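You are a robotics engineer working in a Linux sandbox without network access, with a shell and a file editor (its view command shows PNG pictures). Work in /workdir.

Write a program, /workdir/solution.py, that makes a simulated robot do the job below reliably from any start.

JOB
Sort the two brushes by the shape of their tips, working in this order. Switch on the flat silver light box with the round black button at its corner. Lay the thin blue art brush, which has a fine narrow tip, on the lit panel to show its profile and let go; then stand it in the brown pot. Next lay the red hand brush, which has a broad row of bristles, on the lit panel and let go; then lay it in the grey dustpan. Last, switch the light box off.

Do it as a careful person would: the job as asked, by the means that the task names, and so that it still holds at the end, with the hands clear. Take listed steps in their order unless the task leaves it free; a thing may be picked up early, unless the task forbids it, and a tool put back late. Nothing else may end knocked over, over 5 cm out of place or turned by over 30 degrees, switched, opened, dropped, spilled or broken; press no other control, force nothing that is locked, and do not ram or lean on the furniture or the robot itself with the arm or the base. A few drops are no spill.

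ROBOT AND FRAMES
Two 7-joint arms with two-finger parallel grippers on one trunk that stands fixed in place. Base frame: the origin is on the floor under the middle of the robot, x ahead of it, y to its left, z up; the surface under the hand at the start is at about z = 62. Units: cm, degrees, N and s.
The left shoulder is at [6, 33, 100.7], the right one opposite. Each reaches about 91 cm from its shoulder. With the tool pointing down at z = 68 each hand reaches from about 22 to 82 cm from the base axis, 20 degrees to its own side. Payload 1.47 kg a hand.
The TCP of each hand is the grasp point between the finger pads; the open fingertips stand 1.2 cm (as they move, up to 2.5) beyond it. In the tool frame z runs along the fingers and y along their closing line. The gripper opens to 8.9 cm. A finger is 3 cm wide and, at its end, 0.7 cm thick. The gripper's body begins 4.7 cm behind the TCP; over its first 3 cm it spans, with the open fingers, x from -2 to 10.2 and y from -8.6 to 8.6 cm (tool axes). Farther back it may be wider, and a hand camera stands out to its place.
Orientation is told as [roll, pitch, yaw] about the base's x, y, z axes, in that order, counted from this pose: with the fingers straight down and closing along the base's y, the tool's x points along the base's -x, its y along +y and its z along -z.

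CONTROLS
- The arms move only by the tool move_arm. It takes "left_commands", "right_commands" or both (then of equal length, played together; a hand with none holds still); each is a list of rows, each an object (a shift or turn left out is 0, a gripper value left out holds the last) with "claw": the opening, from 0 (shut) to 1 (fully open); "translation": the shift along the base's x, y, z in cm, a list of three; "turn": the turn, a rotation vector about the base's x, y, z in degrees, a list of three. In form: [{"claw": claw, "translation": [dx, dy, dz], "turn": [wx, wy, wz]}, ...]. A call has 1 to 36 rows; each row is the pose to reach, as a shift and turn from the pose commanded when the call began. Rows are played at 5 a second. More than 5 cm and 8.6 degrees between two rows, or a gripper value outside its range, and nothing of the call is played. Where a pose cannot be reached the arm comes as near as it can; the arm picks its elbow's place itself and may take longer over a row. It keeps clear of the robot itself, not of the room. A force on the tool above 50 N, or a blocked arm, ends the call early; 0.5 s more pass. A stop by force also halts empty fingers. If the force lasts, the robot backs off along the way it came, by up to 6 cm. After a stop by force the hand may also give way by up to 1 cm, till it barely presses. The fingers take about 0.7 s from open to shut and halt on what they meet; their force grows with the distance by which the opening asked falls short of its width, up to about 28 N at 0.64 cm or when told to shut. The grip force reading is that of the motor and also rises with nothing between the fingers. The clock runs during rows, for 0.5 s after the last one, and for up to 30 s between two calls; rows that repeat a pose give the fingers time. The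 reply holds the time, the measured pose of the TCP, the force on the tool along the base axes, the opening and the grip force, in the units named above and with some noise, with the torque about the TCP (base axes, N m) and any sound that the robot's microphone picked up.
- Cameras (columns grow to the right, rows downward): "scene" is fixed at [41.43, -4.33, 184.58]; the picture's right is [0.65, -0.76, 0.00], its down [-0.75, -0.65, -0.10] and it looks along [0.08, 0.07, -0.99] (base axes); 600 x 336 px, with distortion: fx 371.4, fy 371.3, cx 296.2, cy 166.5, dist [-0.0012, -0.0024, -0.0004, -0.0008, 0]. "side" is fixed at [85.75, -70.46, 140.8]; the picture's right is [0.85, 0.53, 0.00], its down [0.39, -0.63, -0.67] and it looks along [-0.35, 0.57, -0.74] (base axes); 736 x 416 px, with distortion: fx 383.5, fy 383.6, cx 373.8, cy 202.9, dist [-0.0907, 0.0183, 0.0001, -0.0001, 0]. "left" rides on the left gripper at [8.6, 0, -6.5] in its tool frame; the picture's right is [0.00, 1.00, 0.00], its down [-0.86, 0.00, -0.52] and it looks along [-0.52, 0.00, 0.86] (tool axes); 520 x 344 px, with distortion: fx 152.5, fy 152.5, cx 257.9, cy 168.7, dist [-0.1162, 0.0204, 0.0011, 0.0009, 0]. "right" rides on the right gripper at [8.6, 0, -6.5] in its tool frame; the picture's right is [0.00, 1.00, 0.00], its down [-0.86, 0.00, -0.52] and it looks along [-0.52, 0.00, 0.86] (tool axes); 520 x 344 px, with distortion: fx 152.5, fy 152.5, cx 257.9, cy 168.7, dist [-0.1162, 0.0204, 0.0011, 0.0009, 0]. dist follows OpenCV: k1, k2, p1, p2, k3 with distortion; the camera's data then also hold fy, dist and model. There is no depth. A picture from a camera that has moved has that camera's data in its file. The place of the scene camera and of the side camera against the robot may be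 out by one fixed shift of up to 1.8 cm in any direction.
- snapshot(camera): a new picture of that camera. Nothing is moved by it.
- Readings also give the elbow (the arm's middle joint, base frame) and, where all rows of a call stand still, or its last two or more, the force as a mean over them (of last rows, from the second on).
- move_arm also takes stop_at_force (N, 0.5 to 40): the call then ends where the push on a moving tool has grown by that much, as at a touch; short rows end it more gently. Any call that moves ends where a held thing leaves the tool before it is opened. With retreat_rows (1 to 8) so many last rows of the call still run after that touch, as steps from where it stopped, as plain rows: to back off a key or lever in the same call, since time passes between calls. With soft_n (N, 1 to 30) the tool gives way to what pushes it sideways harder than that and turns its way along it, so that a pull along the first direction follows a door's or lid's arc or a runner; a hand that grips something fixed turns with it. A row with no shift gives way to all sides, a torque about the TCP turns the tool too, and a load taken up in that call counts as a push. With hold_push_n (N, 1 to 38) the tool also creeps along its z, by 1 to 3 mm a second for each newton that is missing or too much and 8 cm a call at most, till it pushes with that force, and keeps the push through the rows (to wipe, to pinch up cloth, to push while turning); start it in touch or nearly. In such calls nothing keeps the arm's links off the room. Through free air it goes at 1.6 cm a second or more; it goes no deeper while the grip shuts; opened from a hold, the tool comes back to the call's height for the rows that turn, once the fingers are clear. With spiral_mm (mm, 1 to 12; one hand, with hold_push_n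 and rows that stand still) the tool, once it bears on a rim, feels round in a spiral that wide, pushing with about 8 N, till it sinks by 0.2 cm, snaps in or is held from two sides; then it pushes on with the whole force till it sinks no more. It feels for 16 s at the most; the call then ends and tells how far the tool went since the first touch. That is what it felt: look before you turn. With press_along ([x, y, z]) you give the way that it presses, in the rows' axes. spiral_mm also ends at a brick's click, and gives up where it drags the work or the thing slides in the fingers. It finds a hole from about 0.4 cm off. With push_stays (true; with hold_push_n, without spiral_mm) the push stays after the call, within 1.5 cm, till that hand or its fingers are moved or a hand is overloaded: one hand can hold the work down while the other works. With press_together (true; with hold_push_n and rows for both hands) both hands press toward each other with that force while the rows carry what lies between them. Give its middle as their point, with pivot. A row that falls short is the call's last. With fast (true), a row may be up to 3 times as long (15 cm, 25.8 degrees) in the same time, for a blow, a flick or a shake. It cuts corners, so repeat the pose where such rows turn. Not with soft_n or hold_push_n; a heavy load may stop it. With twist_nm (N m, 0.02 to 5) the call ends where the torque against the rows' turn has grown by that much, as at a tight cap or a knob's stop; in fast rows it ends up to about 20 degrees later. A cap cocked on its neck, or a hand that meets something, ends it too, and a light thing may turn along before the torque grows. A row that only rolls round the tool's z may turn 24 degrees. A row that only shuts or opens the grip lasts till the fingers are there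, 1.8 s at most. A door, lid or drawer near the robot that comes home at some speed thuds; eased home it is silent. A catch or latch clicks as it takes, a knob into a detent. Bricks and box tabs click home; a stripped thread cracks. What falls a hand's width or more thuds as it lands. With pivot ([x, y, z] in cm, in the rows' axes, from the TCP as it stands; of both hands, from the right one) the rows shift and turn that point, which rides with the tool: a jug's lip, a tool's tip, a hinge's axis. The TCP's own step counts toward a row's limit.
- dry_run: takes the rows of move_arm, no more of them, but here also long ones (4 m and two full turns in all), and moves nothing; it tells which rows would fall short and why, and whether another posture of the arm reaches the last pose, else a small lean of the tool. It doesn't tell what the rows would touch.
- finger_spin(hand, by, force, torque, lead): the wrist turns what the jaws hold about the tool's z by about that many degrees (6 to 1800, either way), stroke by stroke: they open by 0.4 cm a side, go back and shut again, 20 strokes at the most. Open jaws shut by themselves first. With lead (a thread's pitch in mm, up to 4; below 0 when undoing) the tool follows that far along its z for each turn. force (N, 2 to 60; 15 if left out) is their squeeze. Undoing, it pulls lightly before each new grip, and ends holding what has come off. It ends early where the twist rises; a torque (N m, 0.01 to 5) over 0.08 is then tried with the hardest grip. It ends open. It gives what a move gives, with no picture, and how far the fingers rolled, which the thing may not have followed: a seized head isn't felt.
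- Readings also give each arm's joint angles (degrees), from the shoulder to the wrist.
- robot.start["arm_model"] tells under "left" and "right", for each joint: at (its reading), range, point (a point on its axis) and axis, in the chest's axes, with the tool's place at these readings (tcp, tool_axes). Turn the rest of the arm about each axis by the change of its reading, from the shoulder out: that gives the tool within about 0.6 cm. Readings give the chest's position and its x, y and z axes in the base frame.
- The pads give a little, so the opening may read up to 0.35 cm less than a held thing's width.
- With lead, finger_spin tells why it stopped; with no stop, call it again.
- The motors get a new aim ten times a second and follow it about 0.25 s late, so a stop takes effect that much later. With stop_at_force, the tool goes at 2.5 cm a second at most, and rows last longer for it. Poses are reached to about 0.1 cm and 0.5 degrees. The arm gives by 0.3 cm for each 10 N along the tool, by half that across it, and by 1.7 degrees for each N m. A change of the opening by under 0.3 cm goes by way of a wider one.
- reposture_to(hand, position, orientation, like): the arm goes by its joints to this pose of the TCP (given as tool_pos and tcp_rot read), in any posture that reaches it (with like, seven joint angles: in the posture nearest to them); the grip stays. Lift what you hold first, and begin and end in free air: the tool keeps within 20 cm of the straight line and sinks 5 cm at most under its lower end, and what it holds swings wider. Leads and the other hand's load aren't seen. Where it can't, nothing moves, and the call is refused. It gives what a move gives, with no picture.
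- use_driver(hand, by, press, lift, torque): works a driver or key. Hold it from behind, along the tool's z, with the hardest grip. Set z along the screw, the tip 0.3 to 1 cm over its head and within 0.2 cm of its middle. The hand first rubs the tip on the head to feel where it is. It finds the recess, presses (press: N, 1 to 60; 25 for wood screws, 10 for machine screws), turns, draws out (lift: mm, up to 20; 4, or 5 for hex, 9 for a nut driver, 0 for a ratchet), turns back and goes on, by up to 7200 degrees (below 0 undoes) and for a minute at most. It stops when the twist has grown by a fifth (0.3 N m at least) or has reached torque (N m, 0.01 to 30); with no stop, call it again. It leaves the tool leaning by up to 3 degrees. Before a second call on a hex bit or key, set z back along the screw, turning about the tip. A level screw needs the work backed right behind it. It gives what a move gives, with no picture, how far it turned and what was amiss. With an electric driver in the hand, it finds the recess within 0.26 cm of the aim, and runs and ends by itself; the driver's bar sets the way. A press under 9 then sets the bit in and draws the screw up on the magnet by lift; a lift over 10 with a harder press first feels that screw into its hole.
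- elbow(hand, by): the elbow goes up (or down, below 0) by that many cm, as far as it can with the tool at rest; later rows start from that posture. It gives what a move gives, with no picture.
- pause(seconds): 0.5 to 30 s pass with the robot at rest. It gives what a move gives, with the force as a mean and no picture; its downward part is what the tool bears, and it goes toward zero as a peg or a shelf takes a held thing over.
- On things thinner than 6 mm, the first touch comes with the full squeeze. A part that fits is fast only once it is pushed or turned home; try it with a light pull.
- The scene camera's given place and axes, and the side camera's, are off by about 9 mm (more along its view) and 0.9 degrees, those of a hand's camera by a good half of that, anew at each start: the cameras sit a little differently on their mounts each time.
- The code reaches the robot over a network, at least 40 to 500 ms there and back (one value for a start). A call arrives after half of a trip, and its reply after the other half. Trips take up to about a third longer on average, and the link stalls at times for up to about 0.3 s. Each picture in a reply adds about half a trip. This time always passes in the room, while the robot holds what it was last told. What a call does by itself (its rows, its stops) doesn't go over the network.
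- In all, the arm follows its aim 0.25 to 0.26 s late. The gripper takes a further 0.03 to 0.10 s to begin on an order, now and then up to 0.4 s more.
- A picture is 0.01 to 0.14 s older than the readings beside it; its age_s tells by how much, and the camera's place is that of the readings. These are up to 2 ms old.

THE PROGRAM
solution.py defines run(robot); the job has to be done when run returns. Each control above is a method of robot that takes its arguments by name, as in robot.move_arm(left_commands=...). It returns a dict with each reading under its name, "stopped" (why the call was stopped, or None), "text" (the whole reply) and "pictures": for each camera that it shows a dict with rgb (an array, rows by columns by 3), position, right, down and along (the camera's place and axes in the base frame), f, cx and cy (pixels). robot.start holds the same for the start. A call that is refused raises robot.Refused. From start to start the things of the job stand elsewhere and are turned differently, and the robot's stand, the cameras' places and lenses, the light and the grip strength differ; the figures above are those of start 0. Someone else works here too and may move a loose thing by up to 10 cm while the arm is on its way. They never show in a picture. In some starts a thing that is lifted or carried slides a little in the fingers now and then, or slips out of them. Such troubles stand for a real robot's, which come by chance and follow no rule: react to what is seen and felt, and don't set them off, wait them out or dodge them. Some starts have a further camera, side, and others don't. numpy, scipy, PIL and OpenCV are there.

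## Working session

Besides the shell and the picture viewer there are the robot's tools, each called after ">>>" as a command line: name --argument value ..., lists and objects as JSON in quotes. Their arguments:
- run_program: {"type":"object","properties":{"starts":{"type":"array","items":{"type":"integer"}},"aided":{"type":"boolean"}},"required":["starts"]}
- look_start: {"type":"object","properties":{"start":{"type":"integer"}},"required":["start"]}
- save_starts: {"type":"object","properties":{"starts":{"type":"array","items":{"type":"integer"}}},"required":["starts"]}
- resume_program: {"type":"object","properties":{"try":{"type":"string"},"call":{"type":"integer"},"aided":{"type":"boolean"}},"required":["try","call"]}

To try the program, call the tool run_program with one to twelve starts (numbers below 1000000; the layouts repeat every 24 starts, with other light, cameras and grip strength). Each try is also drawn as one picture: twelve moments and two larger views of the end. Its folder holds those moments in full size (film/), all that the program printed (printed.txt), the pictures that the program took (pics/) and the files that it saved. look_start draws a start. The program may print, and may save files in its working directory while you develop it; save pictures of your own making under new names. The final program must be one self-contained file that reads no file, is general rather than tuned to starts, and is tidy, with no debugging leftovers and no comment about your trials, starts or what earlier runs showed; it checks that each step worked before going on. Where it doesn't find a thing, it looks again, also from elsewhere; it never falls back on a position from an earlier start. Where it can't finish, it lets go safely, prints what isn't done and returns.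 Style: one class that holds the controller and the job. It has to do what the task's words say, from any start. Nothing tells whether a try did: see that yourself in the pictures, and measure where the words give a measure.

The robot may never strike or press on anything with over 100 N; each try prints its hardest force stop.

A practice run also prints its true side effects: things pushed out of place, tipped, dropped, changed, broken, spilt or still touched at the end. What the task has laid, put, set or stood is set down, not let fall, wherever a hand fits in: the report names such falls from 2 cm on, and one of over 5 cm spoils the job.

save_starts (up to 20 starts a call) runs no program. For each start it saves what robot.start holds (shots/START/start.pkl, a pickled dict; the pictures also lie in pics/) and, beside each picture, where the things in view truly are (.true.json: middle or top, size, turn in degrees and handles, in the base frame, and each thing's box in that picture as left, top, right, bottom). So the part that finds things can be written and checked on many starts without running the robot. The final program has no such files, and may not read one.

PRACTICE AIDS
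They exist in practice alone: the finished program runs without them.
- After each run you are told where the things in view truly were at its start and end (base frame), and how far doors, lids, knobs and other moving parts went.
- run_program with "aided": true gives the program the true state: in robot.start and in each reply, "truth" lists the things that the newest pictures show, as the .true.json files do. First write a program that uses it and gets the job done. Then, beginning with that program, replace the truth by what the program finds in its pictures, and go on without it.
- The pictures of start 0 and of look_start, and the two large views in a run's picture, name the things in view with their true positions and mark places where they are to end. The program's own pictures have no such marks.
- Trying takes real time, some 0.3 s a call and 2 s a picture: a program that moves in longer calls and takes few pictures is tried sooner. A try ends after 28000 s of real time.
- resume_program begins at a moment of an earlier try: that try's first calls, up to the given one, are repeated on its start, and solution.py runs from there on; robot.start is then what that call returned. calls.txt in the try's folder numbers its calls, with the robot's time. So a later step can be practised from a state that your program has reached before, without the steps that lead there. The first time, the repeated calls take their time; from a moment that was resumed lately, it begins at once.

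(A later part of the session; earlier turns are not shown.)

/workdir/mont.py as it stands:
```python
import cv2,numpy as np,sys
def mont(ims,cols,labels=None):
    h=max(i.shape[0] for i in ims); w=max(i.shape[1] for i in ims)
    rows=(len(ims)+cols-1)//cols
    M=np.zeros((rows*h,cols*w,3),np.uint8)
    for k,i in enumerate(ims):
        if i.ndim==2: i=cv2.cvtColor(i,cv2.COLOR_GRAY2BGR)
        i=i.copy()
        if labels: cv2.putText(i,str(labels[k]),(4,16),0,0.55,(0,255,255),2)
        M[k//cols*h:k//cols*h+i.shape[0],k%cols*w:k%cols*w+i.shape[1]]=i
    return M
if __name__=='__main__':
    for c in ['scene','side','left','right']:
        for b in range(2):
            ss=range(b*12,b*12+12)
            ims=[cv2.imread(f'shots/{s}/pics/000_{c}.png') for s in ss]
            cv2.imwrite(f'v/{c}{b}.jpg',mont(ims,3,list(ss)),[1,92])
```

```bash
cd /workdir; cat src/60_job.py debug_tail.py build.sh lg.py m.py ed.py
```

```text
    # ------------------------------------------------------------------ the job

    def survey(self):
        """Find the light box, the desk, the lamp and the things to sort."""
        pictures = self.robot.start["pictures"]
        for hand in HANDS:
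            self.calibrate(hand, [pictures[hand]])
        views = [self.make_view(camera, pictures[camera]) for camera in ("scene", *HANDS)]
        if not self.notice(views, "light box"):
            raise RuntimeError("the light box was not found")
        self.things["desk"] = self.fit_desk(views)
        for name in MOVABLE:
            self.notice(views, name)
        for hand in HANDS:
            self.unswivel(hand)
            self.travel(hand, self.rest_pose(hand, 30, 28))
        self.find_lamp([self.look(camera) for camera in ("scene", *HANDS)])

    def search(self, name):
        """Find a thing anywhere on the desk, from more and more places."""
        for hand in HANDS:
            self.rest(hand)
        if self.notice([self.look(camera) for camera in ("scene", *HANDS)], name):
            return
        raise RuntimeError(f"the {name} was not found")

    def close_look(self, hand, name):
        """Look from a hand at a thing and what stands round it; returns the picture."""
        view = self.look(hand)
        for other in MOVABLE:
            if other not in (name, self.held) and self.form.get(other, "standing brush") != "standing brush":
                self.notice([view], other, 12)
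        if not self.notice([view], name, 13, 0.4):
            self.doubt[name] = np.inf
            raise RuntimeError(f"the {name} is no longer where it was")
        return view

    def lit(self, view):
        """Whether the panel shines."""
        points = PANEL_MIDDLE + self.grid(np.linspace(-10, 10, 9), np.linspace(-16, 16, 13), 0)
        return self.sample(view, self.to_base(self.things["light box"], points), "white").mean() > 0

    def switch(self, on):
        """Press the button with shut fingers until the panel is as wanted."""
        def presses():
            button = self.to_base(self.things["light box"], BUTTON)
            return self.backed_off(self.grid(*button, np.arange(0, 360, 15), 0), self.finger_reach(0))

        plans = []
        for hand in HANDS:
            cost = self.pose_cost(hand, presses(), 0, ["light box"]) + self.detour(hand, self.pose(hand), presses())
            cost += 0.01 * np.abs(self.wrap(presses()[:, 3] - self.things["light box"][3] - 40))
            plans.append((cost.min(), hand, cost.argmin()))
        _, hand, best = min(plans)
        self.reach(hand, self.backed_off(presses()[best], HOVER + 6), 0)
        view = self.close_look(hand, "light box")
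        if self.lit(view) == on:
            return
        button, score, _ = self.match(view, "button", self.to_base(self.things["light box"], BUTTON), 2.0)
        if score < 0.35:
            raise RuntimeError("the button was not found")
        press = presses()[best]
        press[:2] = button[:2]
        self.glide(hand, [self.wound(hand, self.backed_off(press, 3))])
        self.creep(hand, self.backed_off(press, -0.7), 5.0)
        self.glide(hand, [self.wound(hand, self.backed_off(press, HOVER + 6))])
        if self.lit(self.look(hand)) != on:
            raise RuntimeError("the light box did not switch")

    def pick(self, name, target):
        """Take a brush in a way that suits the target."""
        if self.doubt.get(name, np.inf) == np.inf:
            self.search(name)
        for _ in range(4):
            cost, hand, grasp = self.plan_grasp(name, target)
            if cost > 2 * TOO_COSTLY:
                raise RuntimeError(f"no way to take the {name}")
            planned = self.compose(self.things[name], grasp)
            self.reach(hand, self.backed_off(planned, HOVER), JAWS[name])
            self.close_look(hand, name)
            pose = self.compose(self.things[name], grasp)
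            if np.linalg.norm((pose - planned)[:3]) < 1.5 and abs(self.wrap(pose[3] - planned[3])) < 8:
                break
        else:
            raise RuntimeError(f"the {name} was not seen to lie still")
        pose = self.wound(hand, pose, self.joints(hand)[6])
        self.glide(hand, [self.backed_off(pose, HOVER - 3)])
        self.creep(hand, pose - [0, 0, 0.3 * (name == "art brush"), 0, 0], 2.5)
        if self.pose(hand)[2] > pose[2] + 0.6:
            self.doubt[name] = np.inf
            raise RuntimeError(f"the fingers met something above the {name}")
        self.set_jaws(hand, 0, 2)
        self.holder, self.held, self.grasp = hand, name, grasp
        self.check_hold()
        self.glide(hand, [self.pose(hand) + [0, 0, 4, 0, 0]])

    def release(self, hand):
        name = self.held
        self.let_go()
        self.set_jaws(hand, JAWS[name], 3)
        self.glide(hand, [self.backed_off(self.pose(hand), HOVER)])

    def lay(self, name, target):
        """Lay a brush on the panel or in the dustpan, let go, and see that it lies there."""
        if not self.held:
            self.pick(name, target)
        hand = self.holder
        for _ in range(4):
            cost, pose = self.plan_ending(target)
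            if cost > 2 * TOO_COSTLY:
                raise RuntimeError(f"no way to lay the {name} down")
            planned = self.things[target].copy()
            self.reach(hand, pose + [0, 0, 10, 0, 0])
            self.close_look(hand, target)
            if np.linalg.norm((self.things[target] - planned)[:2]) < 1.0:
                break
        self.creep(hand, pose - [0, 0, 0.1, 0, 0], 2.5)
        self.release(hand)
        self.close_look(hand, name)

    def stand(self, name, target):
        """Stand the art brush in the pot, tip up, let go, and see that it stands there."""
        if not self.held:
            self.pick(name, target)
        hand = self.holder
        for _ in range(4):
            cost, pose = self.plan_ending(target)
            if cost > 2 * TOO_COSTLY:
                raise RuntimeError(f"no way to stand the {name} up")
            planned = self.things[target].copy()
            self.reach(hand, pose + [0, 0, POT_HEIGHT + 3, 0, 0])
            self.close_look(hand, target)
            shift = (self.things[target] - planned)[:2]
            if np.linalg.norm(shift) < 2.0:
                break
        pose[:2] += shift
        self.glide(hand, [self.wound(hand, pose + [0, 0, POT_HEIGHT + 1, 0, 0])])
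        self.creep(hand, pose, 2.0)
        self.look(hand)
        self.release(hand)
        self.look(hand)
        self.things[name], self.form[name] = self.things[target].copy(), "standing brush"

    def recover(self):
        """Raise the hands off whatever they are near."""
        for hand in HANDS:
            pose = self.pose(hand)
            if pose[2] < DESK_Z + 14:
                self.glide(hand, [pose + [0, 0, DESK_Z + 16 - pose[2], 0, 0]])

    def persist(self, step, *arguments):
        for _ in range(5):
            try:
                self.recover()
                step(*arguments)
                return True
            except (RuntimeError, self.robot.Refused) as trouble:
                print("Trying again:", trouble)
        return False

    def run(self):
        steps = [("find the things", self.survey),
                 ("switch the light box on", self.switch, True),
                 ("lay the art brush on the lit panel", self.lay, "art brush", "light box"),
                 ("stand the art brush in the pot", self.stand, "art brush", "pot"),
                 ("lay the hand brush on the lit panel", self.lay, "hand brush", "light box"),
                 ("lay the hand brush in the dustpan", self.lay, "hand brush", "dustpan"),
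                 ("switch the light box off", self.switch, False)]
        while steps and self.persist(*steps[0][1:]):
            steps.pop(0)
        for hand in HANDS:
            self.persist(self.rest, hand)
        print("Not done: " + "; ".join(step[0] for step in steps) if steps else "The job is done.")


def run(robot):
    BrushSorter(robot).run()


# ---- development wrapper
import time as _time, traceback as _tb
np.set_printoptions(precision=1, suppress=True, linewidth=200)
_NAMES = {"art brush": "art brush", "hand brush": "hand brush", "pot": "brush water pot", "dustpan": "dustpan", "light box": "light box"}
class _Spy:
    def __init__(s, robot):
        s._r = robot; s.start = robot.start; s.Refused = robot.Refused; s.n = 0; s.T = {}; s.note(robot.start)
    def note(s, rep):
        t = rep.get("truth") or []
        s.fresh = {x["name"] for x in t}
        for x in t: s.T[x["name"]] = x
    def __getattr__(s, k):
        f = getattr(s._r, k)
        def g(**a):
            s.n += 1
            try: rep = f(**a)
            except s.Refused as e:
                print(f"#{s.n} {k} REFUSED {str(e)[:200]}"); raise
            if k == "snapshot":
                s.note(rep); print(f"#{s.n} snap {a['camera']}")
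            else:
                h = a.get("hand") or ("left" if "left_commands" in a else "right")
                heard = [l for l in rep["text"].splitlines() if "heard" in l]
                print(f"#{s.n} {k[:4]} {h[0]} t{rep['time_s']:.0f} p{rep[h+'_tool_pos']} r{rep[h+'_tcp_rot']} F{rep[h+'_ft_force']} w{rep[h+'_width']} q{np.round(rep[h+'_joint angles']).astype(int).tolist()}", (rep["stopped"] or "")[:110], *heard)
            return rep
        return g
def _wrap(name, show):
    f = getattr(BrushSorter, name)
    def g(self, *a, **k):
        t = _time.process_time(); r = f(self, *a, **k); show(self, a, r, _time.process_time() - t); return r
    setattr(BrushSorter, name, g)
def _noticed(self, a, r, t):
    n = a[1]; T = self.robot.T.get(_NAMES[n]); txt = ""
    if r and T and T.get("centre") and _NAMES[n] in self.robot.fresh:
        p = self.things[n]; txt = f"err {np.array(p[:2]) - T['centre'][:2]} {self.wrap(p[3] - T['yaw'] - 90 * (n == 'light box')) * (n != 'pot'):.0f} tilt {T.get('tilt')}"
    print(f"   {n}: {r} {self.things.get(n)} {self.form.get(n) if self.form.get(n) != n else ''} d{self.doubt.get(n, 99):.1f} sc {self._sc} {txt}"); self._sc = []
def _matched(self, a, r, t):
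    if a[1] != "button": self._sc.append(round(r[1], 2))
BrushSorter._sc = []
_wrap("match", _matched); _wrap("notice", _noticed)
for _n in ("plan_grasp", "plan_ending", "find_lamp", "lit"):
    _wrap(_n, lambda self, a, r, t, n=_n: print(f"   {n} {[x for x in a if isinstance(x, str)]} -> {r} {self.things.get('lamp') if n == 'find_lamp' else ''} {getattr(self, 'glow', '') if n == 'lit' else ''} ({t:.1f}s)"))
import copy as _copy, pickle as _pickle, sys as _sys
_LOG = []
def _looked(self, a, r, t):
    _LOG.append(_copy.deepcopy(dict(call=self.robot.n, camera=a[0], why=[_sys._getframe(k).f_code.co_name for k in (3, 4)],
        readings={k: v for k, v in self.readings.items() if k not in ("pictures", "truth", "arm_model")},
        truth={k: v for k, v in self.robot.T.items() if k in self.robot.fresh},
        state={k: getattr(self, k) for k in ("things", "doubt", "form", "holder", "held", "grasp", "camera_shift", "wood", "solids")})))
    T = self.robot.T.get(self.held)
    if T and self.held in self.robot.fresh and T.get("centre"):
        tcp, tool = self.measured(self.holder); mid = (np.array([0, 0, 0.5 if self.held == "art brush" else 3.9]) - self.grasp[:3]) @ self.tool_axes(self.grasp)
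        print(f"   in hand: off {(np.array(T['centre']) - tcp) @ tool - mid} tilt {T.get('tilt')}")
_wrap("snapshot", _looked)
def run(robot):
    B = BrushSorter(_Spy(robot))
    try: B.run()
    except Exception: _tb.print_exc()
    _pickle.dump(dict(log=_LOG, start={k: v for k, v in robot.start.items() if k != "pictures"}), open("record.pkl", "wb"))
    print("\n".join(["."] * 3 + [" " * 1500]))
#!/bin/bash
cd /workdir
if [ "$1" = final ]; then cat src/*.py > solution.py; else cat src/*.py debug_tail.py > solution.py; fi
python3 -c "import solution" && wc -l solution.py
import sys,re
for d in sys.argv[1].split(','):
    lo,hi=(map(int,sys.argv[2].split('-')) if len(sys.argv)>2 else (0,999)); n=0
    for l in open(f'runs/{d}/printed.txt'):
        m=re.match(r'#(\d+)',l)
        if m: n=int(m[1])
        if lo<=n<=hi and not (len(sys.argv)>3 and re.match(r'   (pot|dustpan|hand brush|art brush|light box):',l)): print(l.rstrip().replace('the force on the tool changed by as much as was asked;','').replace('np.float64','')[:210])
import sys,glob,cv2
from mont import mont
d=sys.argv[1]; fs=sorted(glob.glob(f'runs/{d}/pics/*.png'))
if len(sys.argv)>2: fs=[f for f in fs if any((int(a.split('-')[0])<=int(f.split('/')[-1][:3])<=int(a.split('-')[-1])) for a in sys.argv[2:])]
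fs=[f for f in fs if 'side' not in f]
cv2.imwrite('v/a.jpg',mont([cv2.imread(f) for f in fs],3 if len(fs)<10 else 4,[f.split('/')[-1][:-4] for f in fs]),[1,88])
def sub(p,a,b,n=1):
    p='/workdir/src/'+p; s=open(p).read(); assert a in s,(p,a); open(p,'w').write(s.replace(a,b) if n==0 else s.replace(a,b,n))
def between(p,a,b,new):
    p='/workdir/src/'+p; s=open(p).read(); i=s.index(a); j=s.index(b,i) if b else len(s); open(p,'w').write(s[:i]+new+s[j:])
```

```bash
cd /workdir; ls runs; ls runs/010_start1 runs/010_start1/pics; grep -c "Trying again" runs/010*/printed.txt; grep "Trying again" runs/010*/printed.txt; python3 lg.py 010_start1 0-200 | cut -c1-190
```

```text
003_start0
004_start1
007_start0
007_start1
008_start0
008_start1
009_start0
009_start1
010_start0
010_start1
010_start2
010_start3
runs/010_start1:
calls.txt
film
film.png
pics
printed.txt
record.pkl
solution.py

runs/010_start1/pics:
000_left.json
000_left.png
000_right.json
000_right.png
000_scene.json
000_scene.png
000_side.json
000_side.png
006_scene.json
006_scene.png
007_left.json
007_left.png
008_right.json
008_right.png
012_left.json
012_left.png
017_left.json
017_left.png
021_left.json
021_left.png
024_left.json
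024_left.png
034_left.json
034_left.png
037_left.json
037_left.png
042_left.json
042_left.png
046_left.json
046_left.png
056_left.json
056_left.png
060_left.json
060_left.png
064_left.json
064_left.png
067_left.json
067_left.png
075_left.json
075_left.png
080_left.json
080_left.png
085_right.json
085_right.png
092_right.json
092_right.png
095_right.json
095_right.png
097_right.json
097_right.png
102_right.json
102_right.png
104_right.json
104_right.png
109_right.json
109_right.png
runs/010_start0/printed.txt:0
runs/010_start1/printed.txt:2
runs/010_start2/printed.txt:1
runs/010_start3/printed.txt:0
runs/010_start1/printed.txt:Trying again: the dustpan is no longer where it was
runs/010_start1/printed.txt:Trying again: the dustpan is no longer where it was
runs/010_start2/printed.txt:Trying again: the left arm was stopped on its way
   light box: True [71.8 11.3 62.  -0.6]  d3.0 sc [1.0, 0.21, 0.74, 0.19, 0.83, 0.18] err [-0.2  1.3] -1 tilt 0
   pot: True [52.2 48.  62.   0. ]  d1.7 sc [0.5, 0.69, 0.71] err [ 0.1 -0. ] 0 tilt 0
   dustpan: True [ 65.9 -26.4  62.    9.9]  d3.0 sc [1.0, 0.86, 0.91] err [-0.7  1.6] -1 tilt 0
   hand brush: True [ 46.1   3.1  62.  268.7]  d1.7 sc [0.9, 0.96, 1.0] err [0.1 0. ] -1 tilt 0
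   art brush: True [38.1 31.3 62.  90.6]  d1.3 sc [-0.03, 0.76, 0.43] err [0.2 0.5] -0 tilt 0
#1 repo l t5 p[46.65, 25.92, 95.5] r[0.1, 0.0, -0.1] F[-0.4, -0.6, 0.0] w8.87 q[13, -10, -3, 130, -1, 60, -170]
#2 move l t10 p[41.9, 18.28, 104.78] r[-0.1, -28.1, -2.5] F[0.5, 0.0, 0.2] w8.87 q[22, -38, 5, 146, -11, 46, -150]
#3 move r t13 p[42.05, -18.91, 104.6] r[0.1, -27.9, 1.1] F[-0.1, 0.6, 0.1] w8.88 q[28, -38, -1, 146, -17, 47, -145]
#4 snap scene
#5 snap left
#6 snap right
   find_lamp [] -> True [ 71.4  35.6 100.5   0. ]  (0.0s)
#7 move r t17 p[33.97, -33.36, 101.67] r[0.1, 0.1, -28.7] F[-0.8, -0.4, -0.8] w8.88 q[18, -41, -14, 143, -10, 78, -142]
#8 move l t20 p[57.72, -4.95, 84.73] r[0.0, 0.0, 45.3] F[-0.4, 0.3, 0.2] w0.0 q[25, 42, 16, 79, -12, 61, -92]
#9 snap left
   pot: True [52.2 48.  62.   0. ]  d1.7 sc [0.72] err [ 0.1 -0. ] 0 tilt 0
   dustpan: True [ 66.7 -28.1  62.   10.7]  d1.7 sc [0.87] err [ 0.1 -0.1] -0 tilt 0
   hand brush: True [ 46.4   3.2  62.  270.9]  d1.0 sc [0.99] err [0.4 0.1] 1 tilt 0
   art brush: True [38.1 31.3 62.  90.6]  d1.3 sc [0.73] err [0.2 0.5] -0 tilt 0
   light box: True [71.8 11.3 62.  -0.6]  d3.0 sc [0.66, 0.2] err [-0.2  1.3] -1 tilt 0
   lit [] -> False   (0.0s)
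#10 move l t24 p[58.21, -6.56, 69.87] r[0.0, 0.0, 45.2] F[-0.5, 0.4, -0.3] w0.0 q[27, 58, 14, 75, -16, 48, -89]
#11 move l t27 p[58.17, -6.59, 66.65] r[0.0, 0.0, 45.2] F[0.6, -0.8, 3.0] w0.0 q[28, 62, 14, 73, -17, 46, -89] stopped in row 12 (left hand):  the commanded pose now l heard: click
#12 move l t30 p[58.12, -6.58, 84.84] r[0.0, 0.0, 45.2] F[-0.1, 0.4, 0.5] w0.0 q[26, 45, 18, 74, -14, 64, -90]
#13 snap left
   lit [] -> True   (0.0s)
   plan_grasp ['art brush', 'light box'] -> ((3.234720520762125), 'left', array([ -0.2,  -0. ,   2.9, 180. ,  20. ]))   (1.3s)
#14 move l t36 p[48.0, 14.38, 80.38] r[-0.2, -10.0, 157.9] F[-0.9, 0.1, 0.4] w3.0 q[26, 19, -2, 120, 1, 51, 1]
#15 move l t41 p[38.05, 35.29, 76.07] r[-0.2, -20.1, -89.4] F[0.2, -0.3, -0.8] w3.0 q[8, 4, -20, 154, 40, 34, 44]
#16 snap left
   pot: False [52.2 48.  62.   0. ]  d1.7 sc [0.19]
   dustpan: False [ 66.7 -28.1  62.   10.7]  d1.7 sc [0.28]
   hand brush: False [ 46.4   3.2  62.  270.9]  d1.0 sc [0.24]
   art brush: True [37.8 33.6 62.  90.7]  d0.6 sc [0.76] err [-0.1  2.8] -0 tilt 0
   plan_grasp ['art brush', 'light box'] -> ((3.257808108225929), 'left', array([ -0.2,  -0. ,   2.9, 180. ,  20. ]))   (1.3s)
#17 move l t46 p[37.73, 37.54, 76.09] r[-0.2, -20.1, -89.5] F[-0.2, -0.9, 0.1] w3.0 q[6, 4, -22, 153, 38, 35, 41]
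#18 snap left
   pot: False [52.2 48.  62.   0. ]  d1.7 sc [0.32]
   dustpan: False [ 66.7 -28.1  62.   10.7]  d1.7 sc [0.3]
   hand brush: False [ 46.4   3.2  62.  270.9]  d1.0 sc [0.23]
   art brush: True [37.8 33.6 62.  91. ]  d0.6 sc [0.75] err [-0.1  2.8] 0 tilt 0
#19 move l t48 p[37.8, 36.61, 73.28] r[-0.3, -20.1, -89.0] F[0.3, -0.1, 1.0] w3.0 q[6, 10, -19, 152, 47, 32, 35]
#20 move l t54 p[37.8, 33.6, 64.87] r[-0.3, -20.1, -89.0] F[-0.2, -0.1, -0.1] w3.0 q[6, 29, -10, 145, 75, 26, 14] stopped in row 23 (left hand):  the commanded pose now l
#21 move l t56 p[37.8, 33.6, 64.89] r[-0.3, -20.1, -89.1] F[0.2, -0.2, -0.1] w0.93 q[6, 29, -10, 145, 75, 26, 14]
#22 move l t58 p[37.8, 33.59, 68.86] r[0.3, -20.3, -89.2] F[-0.1, 0.6, -0.7] w0.93 q[8, 20, -13, 150, 66, 27, 23]
   plan_ending ['light box'] -> ((2.7904837574075483), array([ 70.8,   5.2,  67.1, 314.4,  20. ]))   (0.6s)
#23 move l t63 p[49.81, 27.18, 77.08] r[0.3, -20.0, -45.7] F[0.4, 0.7, -0.4] w0.93 q[24, 13, -14, 142, 61, 17, 87]
#24 move l t67 p[70.84, 5.28, 77.09] r[0.3, -20.0, -45.8] F[0.5, -0.4, 0.0] w0.93 q[37, 51, -19, 83, 40, 34, 130]
#25 snap left
   in hand: off [-2.8  0.   1. ] tilt 0
   pot: False [52.2 48.  62.   0. ]  d1.7 sc [0.0]
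   dustpan: True [ 66.6 -29.1  62.    9.5]  d1.6 sc [0.77] err [-0.  -1.1] -2 tilt 0
   hand brush: False [ 46.4   3.2  62.  270.9]  d1.0 sc [0.21]
   light box: True [ 72.4   9.3  62.  359.5]  d2.6 sc [0.33, 0.6] err [ 0.4 -0.7] -0 tilt 0
   plan_ending ['light box'] -> ((1.5234107065077938), array([ 73.4,   6.2,  67.1, 674.5,  20. ]))   (0.6s)
#26 move l t71 p[73.5, 6.26, 77.05] r[0.3, -20.0, -45.7] F[0.1, -0.6, -0.6] w0.93 q[34, 55, -20, 75, 39, 38, 131]
#27 snap left
   in hand: off [-2.9 -0.   1. ] tilt 0
   pot: False [52.2 48.  62.   0. ]  d1.7 sc [0.0]
   dustpan: True [ 66.6 -29.   62.    9.7]  d1.6 sc [0.74] err [ 0. -1.] -1 tilt 0
   hand brush: False [ 46.4   3.2  62.  270.9]  d1.0 sc [0.15]
   light box: True [72.4  9.4 62.  -0.3]  d2.5 sc [0.38, 0.6] err [ 0.4 -0.6] -0 tilt 0
#28 move l t77 p[73.46, 6.28, 67.08] r[0.4, -20.0, -45.8] F[0.4, 0.2, 1.2] w0.93 q[31, 67, -15, 70, 42, 30, 128]
#29 move l t79 p[73.5, 6.31, 67.05] r[0.5, -20.0, -45.8] F[0.6, 0.7, 2.7] w2.97 q[31, 67, -15, 70, 42, 30, 128]
#30 move l t82 p[70.59, 9.37, 78.36] r[0.4, -19.8, -45.7] F[0.2, 0.4, 0.1] w3.0 q[34, 46, -19, 88, 40, 34, 126]
#31 snap left
   pot: False [52.2 48.  62.   0. ]  d1.7 sc [0.0]
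   dustpan: True [ 66.6 -29.   62.    9.7]  d1.6 sc [0.61] err [ 0. -1.] -1 tilt 0
   hand brush: False [ 46.4   3.2  62.  270.9]  d1.0 sc [0.29]
   art brush: True [ 74.4   5.3  64.2 134.8]  d0.6 sc [0.39] err [-1.  1.] -0 tilt 0
   plan_grasp ['art brush', 'pot'] -> ((2.447892151386171), 'left', array([  1.8,   0. ,   2.9,   0. , -32. ]))   (0.2s)
#32 move l t88 p[60.53, 10.24, 87.29] r[0.3, 6.1, -134.9] F[0.0, 0.5, 0.8] w3.0 q[40, 28, -19, 98, 4, 53, 67]
#33 move l t92 p[68.58, 11.1, 77.14] r[0.1, 32.1, 134.8] F[0.0, 0.5, 0.5] w3.0 q[-2, 42, 22, 106, 20, 7, -52]
#34 snap left
   pot: False [52.2 48.  62.   0. ]  d1.7 sc [0.03]
   dustpan: True [ 66.6 -29.   62.    9.7]  d1.6 sc [0.68] err [ 0. -1.] -1 tilt 0
   hand brush: True [ 46.4   3.2  62.  270.9]  d1.0 sc [0.62] err [0.4 0.1] 1 tilt 0
   art brush: True [ 75.1   4.8  64.2 135.1]  d0.6 sc [0.45] err [-0.3  0.5] 0 tilt 0
#35 move l t95 p[70.46, 9.49, 74.72] r[0.1, 32.1, 134.8] F[-0.4, 0.9, 0.0] w3.0 q[2, 49, 20, 99, 18, 7, -51]
#36 move l t101 p[73.69, 6.19, 67.11] r[0.1, 32.1, 134.8] F[0.2, 0.4, 0.8] w3.0 q[8, 65, 17, 81, 16, 7, -49] stopped in row 23 (left hand):  the commanded pose now l
#37 move l t102 p[73.7, 6.22, 67.12] r[0.0, 32.1, 134.8] F[-0.9, -0.3, 0.7] w0.9 q[8, 65, 17, 81, 16, 7, -49]
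#38 move l t105 p[73.67, 6.24, 71.11] r[0.0, 32.1, 134.8] F[0.9, -1.0, 0.4] w0.9 q[8, 59, 16, 85, 16, 10, -47]
   plan_ending ['pot'] -> ((1.4696746451535123), array([52.4, 48.7, 76. , 75. , 46. ]))   (0.0s)
#39 move l t109 p[52.91, 18.46, 81.0] r[-0.2, -15.5, 99.0] F[1.3, 0.5, 0.2] w0.9 q[23, 22, -1, 115, -17, 52, -48]
#40 move l t113 p[52.34, 48.7, 87.49] r[-0.2, -45.9, 75.2] F[-0.6, -0.4, -0.1] w0.9 q[12, 7, -17, 134, -68, 44, -57]
#41 snap left
   in hand: off [0.7 0.  0.5] tilt 78
   dustpan: False [ 66.6 -29.   62.    9.7]  d1.6 sc [0.0]
   hand brush: False [ 46.4   3.2  62.  270.9]  d1.0 sc [0.0]
   pot: True [52.4 48.3 62.   0. ]  d1.9 sc [0.58] err [0.3 0.3] 0 tilt 0
#42 move l t116 p[52.46, 48.98, 85.52] r[-0.2, -45.9, 75.2] F[0.4, 0.3, -0.6] w0.9 q[11, 10, -18, 133, -70, 42, -54]
#43 move l t122 p[52.56, 49.06, 76.52] r[-0.2, -45.9, 75.2] F[0.6, 0.4, -0.3] w0.9 q[14, 26, -22, 130, -78, 34, -39] stopped in row 24 (left hand):  the commanded pose now l
#44 snap left
   in hand: off [0.7 0.  0.4] tilt 78
#45 move l t124 p[52.56, 49.06, 76.51] r[-0.2, -45.9, 75.2] F[-0.6, -0.3, -0.2] w2.99 q[14, 26, -22, 130, -78, 34, -39]
#46 move l t126 p[50.19, 40.73, 84.75] r[-0.2, -45.8, 75.2] F[0.0, 0.0, 0.4] w3.03 q[22, 8, -15, 137, -64, 50, -48]
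#47 snap left
   plan_grasp ['hand brush', 'light box'] -> ((3.520016348168292), 'left', array([  3. ,   0. ,   6.2, 180. ,   0. ]))   (1.5s)
#48 move l t133 p[46.48, 0.23, 80.2] r[0.0, 0.0, 90.9] F[-0.4, 0.2, 0.0] w6.44 q[32, 23, 7, 116, -4, 41, -47]
#49 snap left
   pot: False [52.4 48.3 62.   0. ]  d1.9 sc [0.21]
   dustpan: False [ 66.6 -29.   62.    9.7]  d1.6 sc [0.14]
   hand brush: True [ 46.2   3.6  62.  270.2]  d0.8 sc [1.0] err [0.2 0.5] 0 tilt 0
#50 move l t136 p[46.15, 0.47, 77.09] r[0.1, 0.0, 90.4] F[0.8, 0.1, 0.1] w6.4 q[32, 26, 7, 118, -5, 37, -47]
#51 move l t142 p[46.25, 0.55, 68.19] r[0.1, 0.0, 90.4] F[0.6, -0.2, -0.1] w6.4 q[33, 39, 5, 116, -8, 26, -45]
#52 move l t144 p[46.21, 0.55, 68.2] r[0.1, -0.1, 90.4] F[-1.1, 0.8, -0.1] w3.62 q[33, 39, 5, 116, -8, 26, -45]
#53 move l t146 p[46.27, 0.55, 72.14] r[0.1, -0.1, 90.4] F[0.4, 0.9, -1.9] w3.62 q[32, 33, 6, 117, -7, 31, -46]
   plan_ending ['light box'] -> ((3.5149063963782963), array([ 65.4,   6.4,  70.4, 449.7,   0. ]))   (1.2s)
#54 move l t150 p[65.26, 6.46, 80.35] r[0.2, -0.2, 89.9] F[0.7, -0.2, -2.7] w3.62 q[20, 46, 6, 78, -6, 57, -63]
#55 snap left
   in hand: off [0.5 0.1 0. ] tilt 1
   pot: False [52.4 48.3 62.   0. ]  d1.9 sc [0.12]
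   dustpan: False [ 66.6 -29.   62.    9.7]  d1.6 sc [0.11]
   light box: True [72.4  9.4 62.  -0.3]  d2.5 sc [0.36, 0.46] err [ 0.4 -0.6] -0 tilt 0
#56 move l t157 p[65.35, 6.4, 70.42] r[0.2, -0.2, 89.9] F[-0.5, -0.2, -2.3] w3.62 q[21, 56, 4, 77, -5, 47, -63] stopped in row 25 (left hand):  the commanded pose now l
#57 move l t159 p[65.36, 6.37, 70.46] r[0.0, -0.1, 89.9] F[-0.5, 0.3, 0.6] w6.39 q[21, 56, 4, 77, -5, 47, -63]
#58 move l t162 p[65.44, 6.28, 82.23] r[-0.3, 0.0, 89.9] F[0.4, -0.3, -0.4] w6.39 q[20, 44, 6, 77, -5, 58, -63]
#59 snap left
   pot: True [52.4 48.3 62.   0. ]  d1.9 sc [0.34] err [0.3 0.3] 0 tilt 0
   dustpan: False [ 66.6 -29.   62.    9.7]  d1.6 sc [0.16]
   hand brush: True [ 65.3   9.7  64.2 270. ]  d0.8 sc [0.8] err [0.  0.8] -0 tilt 0
   plan_grasp ['hand brush', 'dustpan'] -> ((3.3509931079588497), 'right', array([  3.6,  -0. ,   6.5, 180. ,  15. ]))   (0.9s)
#60 move l t167 p[34.0, 32.59, 101.65] r[-0.5, 0.1, 27.3] F[-0.4, 0.1, -0.2] w8.9 q[6, -40, -4, 143, -2, 77, -150]
#61 move r t173 p[45.13, -23.04, 91.92] r[-0.1, -7.2, -149.2] F[0.1, -0.5, -0.5] w6.39 q[3, -4, 12, 128, -1, 63, -15]
#62 move r t178 p[65.23, 2.97, 82.24] r[0.1, -15.0, 90.0] F[1.1, -0.5, -0.2] w6.39 q[26, 48, 2, 73, 14, 53, 109]
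#63 snap right
   pot: False [52.4 48.3 62.   0. ]  d1.9 sc [0.35]
   dustpan: False [ 66.6 -29.   62.    9.7]  d1.6 sc [0.15]
   hand brush: True [ 65.3   9.1  64.2 269.3]  d0.7 sc [0.87] err [-0.   0.2] -1 tilt 0
#64 move r t181 p[65.21, 3.17, 79.33] r[0.1, -15.0, 89.5] F[-0.1, -0.2, 0.3] w6.39 q[26, 51, 2, 73, 15, 50, 109]
#65 move r t186 p[65.17, 5.38, 70.64] r[0.1, -15.0, 89.5] F[0.2, 0.1, 0.1] w6.39 q[28, 62, 3, 67, 15, 44, 109]
#66 move r t188 p[65.17, 5.35, 70.65] r[0.1, -15.0, 89.0] F[-0.6, -0.4, -0.2] w3.58 q[28, 62, 2, 67, 16, 44, 110]
#67 move r t190 p[65.07, 5.31, 74.58] r[0.1, -15.0, 89.0] F[1.1, -0.9, -2.9] w3.58 q[28, 58, 2, 69, 15, 47, 110]
   plan_ending ['dustpan'] -> ((2.67506288037173), array([ 71.2, -27.6,  68.8, 439.7,  15. ]))   (0.1s)
#68 move r t196 p[71.21, -27.77, 78.77] r[-0.1, -15.1, 79.9] F[0.8, 0.5, -3.0] w3.58 q[1, 46, 0, 82, 19, 51, 89]
#69 snap right
   in hand: off [ 0.1  0.  -0. ] tilt 0
   pot: False [52.4 48.3 62.   0. ]  d1.9 sc [0.04]
   dustpan: False [ 66.6 -29.   62.    9.7]  d1.6 sc [0.3]
Trying again: the dustpan is no longer where it was
   plan_ending ['dustpan'] -> ((1.9525054572434888), array([ 71.2, -27.6,  68.8, 439.7,  15. ]))   (0.1s)
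#70 move r t199 p[71.21, -27.75, 78.72] r[-0.1, -15.1, 79.9] F[0.3, 0.4, -3.2] w3.58 q[1, 46, 0, 82, 19, 51, 88]
#71 snap right
   in hand: off [ 0.   0.  -0.1] tilt 0
   pot: False [52.4 48.3 62.   0. ]  d1.9 sc [0.04]
   dustpan: False [ 66.6 -29.   62.    9.7]  dinf sc [0.3]
Trying again: the dustpan is no longer where it was
   plan_ending ['dustpan'] -> ((1.9521056160551964), array([ 71.2, -27.6,  68.8, 439.7,  15. ]))   (0.1s)
#72 move r t202 p[71.16, -27.71, 78.71] r[-0.1, -15.1, 79.9] F[-0.3, 0.3, -2.8] w3.58 q[1, 46, 0, 82, 19, 51, 89]
#73 snap right
   in hand: off [ 0.1 -0.   0. ] tilt 0
   pot: False [52.4 48.3 62.   0. ]  d1.9 sc [0.04]
   dustpan: True [ 66.6 -28.3  62.   10.2]  d7.6 sc [0.34] err [ 0.  -0.3] -1 tilt 0
#74 move r t208 p[71.21, -27.71, 68.8] r[0.0, -15.1, 79.9] F[0.4, 0.6, -2.0] w3.58 q[0, 57, 1, 79, 21, 43, 85] stopped in row 25 (right hand):  the commanded pose now
#75 move r t210 p[71.22, -27.68, 68.83] r[-0.2, -15.1, 79.9] F[-0.7, 0.6, 0.3] w6.37 q[0, 57, 1, 79, 21, 42, 85]
#76 move r t212 p[70.72, -30.85, 80.52] r[-0.2, -15.1, 79.9] F[0.9, -0.1, 0.5] w6.37 q[-2, 43, -1, 83, 20, 53, 86]
#77 snap right
   pot: False [52.4 48.3 62.   0. ]  d1.9 sc [0.06]
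   dustpan: True [ 66.5 -28.2  62.   10.9]  d0.7 sc [0.67] err [-0.1 -0.2] -0 tilt 0
   hand brush: True [ 71.7 -24.8  62.  259.7]  d0.7 sc [0.9] err [-0.1 -0.6] -0 tilt 1
#78 move r t216 p[58.27, -7.08, 84.92] r[-0.2, 0.1, 74.7] F[0.3, -0.1, 1.7] w0.0 q[32, 29, -7, 98, 4, 53, 129]
#79 snap right
   pot: False [52.4 48.3 62.   0. ]  d1.9 sc [0.08]
   dustpan: False [ 66.5 -28.2  62.   10.9]  d0.7 sc [0.31]
   hand brush: True [ 73.6 -15.5  62.  253.9]  d1.1 sc [0.66] err [1.8 8.7] -6 tilt 1
   light box: True [72.4  9.4 62.  -0.3]  d2.5 sc [0.68, 0.64] err [ 0.4 -0.6] -0 tilt 0
   lit [] -> True   (0.0s)
#80 move r t220 p[57.97, -6.72, 69.88] r[-0.1, 0.1, 74.7] F[-0.3, -1.1, 0.0] w0.0 q[32, 45, -5, 100, 6, 36, 128]
#81 move r t223 p[58.06, -6.63, 66.63] r[-0.1, 0.1, 74.7] F[-0.8, -1.3, 1.5] w0.0 q[32, 49, -5, 98, 7, 33, 128] stopped in row 12 (right hand):  the commanded pose now  heard: click
#82 move r t226 p[57.83, -6.61, 84.68] r[-0.1, 0.1, 74.7] F[0.5, 0.4, 0.8] w0.0 q[34, 29, -8, 99, 5, 53, 129]
#83 snap right
   lit [] -> False   (0.0s)
#84 move r t231 p[50.36, -27.74, 93.06] r[-0.1, 0.3, -157.2] F[-0.2, 0.6, -0.8] w8.89 q[11, -2, -5, 126, 0, 56, -16]
#85 move r t237 p[33.9, -33.3, 101.57] r[0.2, 0.0, -28.7] F[0.8, 0.2, 0.4] w8.89 q[25, -43, -20, 143, -13, 79, -138]
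The job is done.
.
.
.
```

```bash
cd /workdir; grep -n -B8 -A8 "Trying again" runs/010_start2/printed.txt | cut -c1-260; python3 m.py 010_start1 30-110
```

```text
76-#38 snap left
77-   in hand: off [2.7 0.1 1.6] tilt 77
78-#39 move l t106 p[57.86, 44.07, 80.32] r[0.3, -45.9, 74.8] F[1.1, -0.9, 0.2] w3.02 q[34, 29, -36, 122, -54, 36, -56] 
79-#40 move l t108 p[55.59, 35.51, 88.64] r[-0.4, -45.9, 75.3] F[0.6, -0.2, -1.1] w3.02 q[44, 14, -32, 124, -50, 54, -58] 
80-#41 snap left
81-   plan_grasp ['hand brush', 'light box'] -> (np.float64(4.345435050315643), 'right', array([  3.6,   0. ,   6.5,   0. , -15. ]))   (1.3s)
82-#42 move l t113 p[54.84, 16.66, 101.72] r[-0.3, -21.0, 49.5] F[-0.7, -0.2, 0.9] w8.9 q[46, 3, -20, 109, -22, 65, -96] 
83-#43 move l t117 p[36.17, 30.54, 101.35] r[0.3, -0.2, 27.0] F[0.0, 0.5, 0.3] w8.9 q[32, -38, -21, 140, -13, 76, -135] stopped in row 14 (left hand): the arm was blocked (forearm on something outside); the commanded pose is now t
84:Trying again: the left arm was stopped on its way
85-   plan_grasp ['hand brush', 'light box'] -> (np.float64(4.345435050315643), 'right', array([  3.6,   0. ,   6.5,   0. , -15. ]))   (1.3s)
86-#44 move l t121 p[33.97, 32.31, 101.49] r[0.1, -0.1, 26.8] F[0.7, -0.9, 0.0] w8.9 q[29, -43, -21, 143, -14, 79, -136] 
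87-#45 move r t125 p[50.6, -13.15, 79.91] r[-0.1, 14.9, -90.4] F[0.0, 0.0, 0.6] w6.4 q[-11, 19, 31, 129, 9, 30, -79] 
88-#46 snap right
89-   pot: False [57.6 43.  62.   0. ]  d1.6 sc [0.0] 
90-   dustpan: False [ 59.9 -41.7  62.  352.4]  d1.3 sc [0.24] 
91-   hand brush: True [ 50.9  -6.9  62.  269.3]  d0.7 sc [0.97] err [-0.1  0. ] -1 tilt 0
92-#47 move r t127 p[50.6, -12.77, 77.08] r[-0.1, 14.9, -90.4] F[0.6, 0.1, 1.1] w6.39 q[-9, 24, 30, 129, 6, 26, -77] 
```

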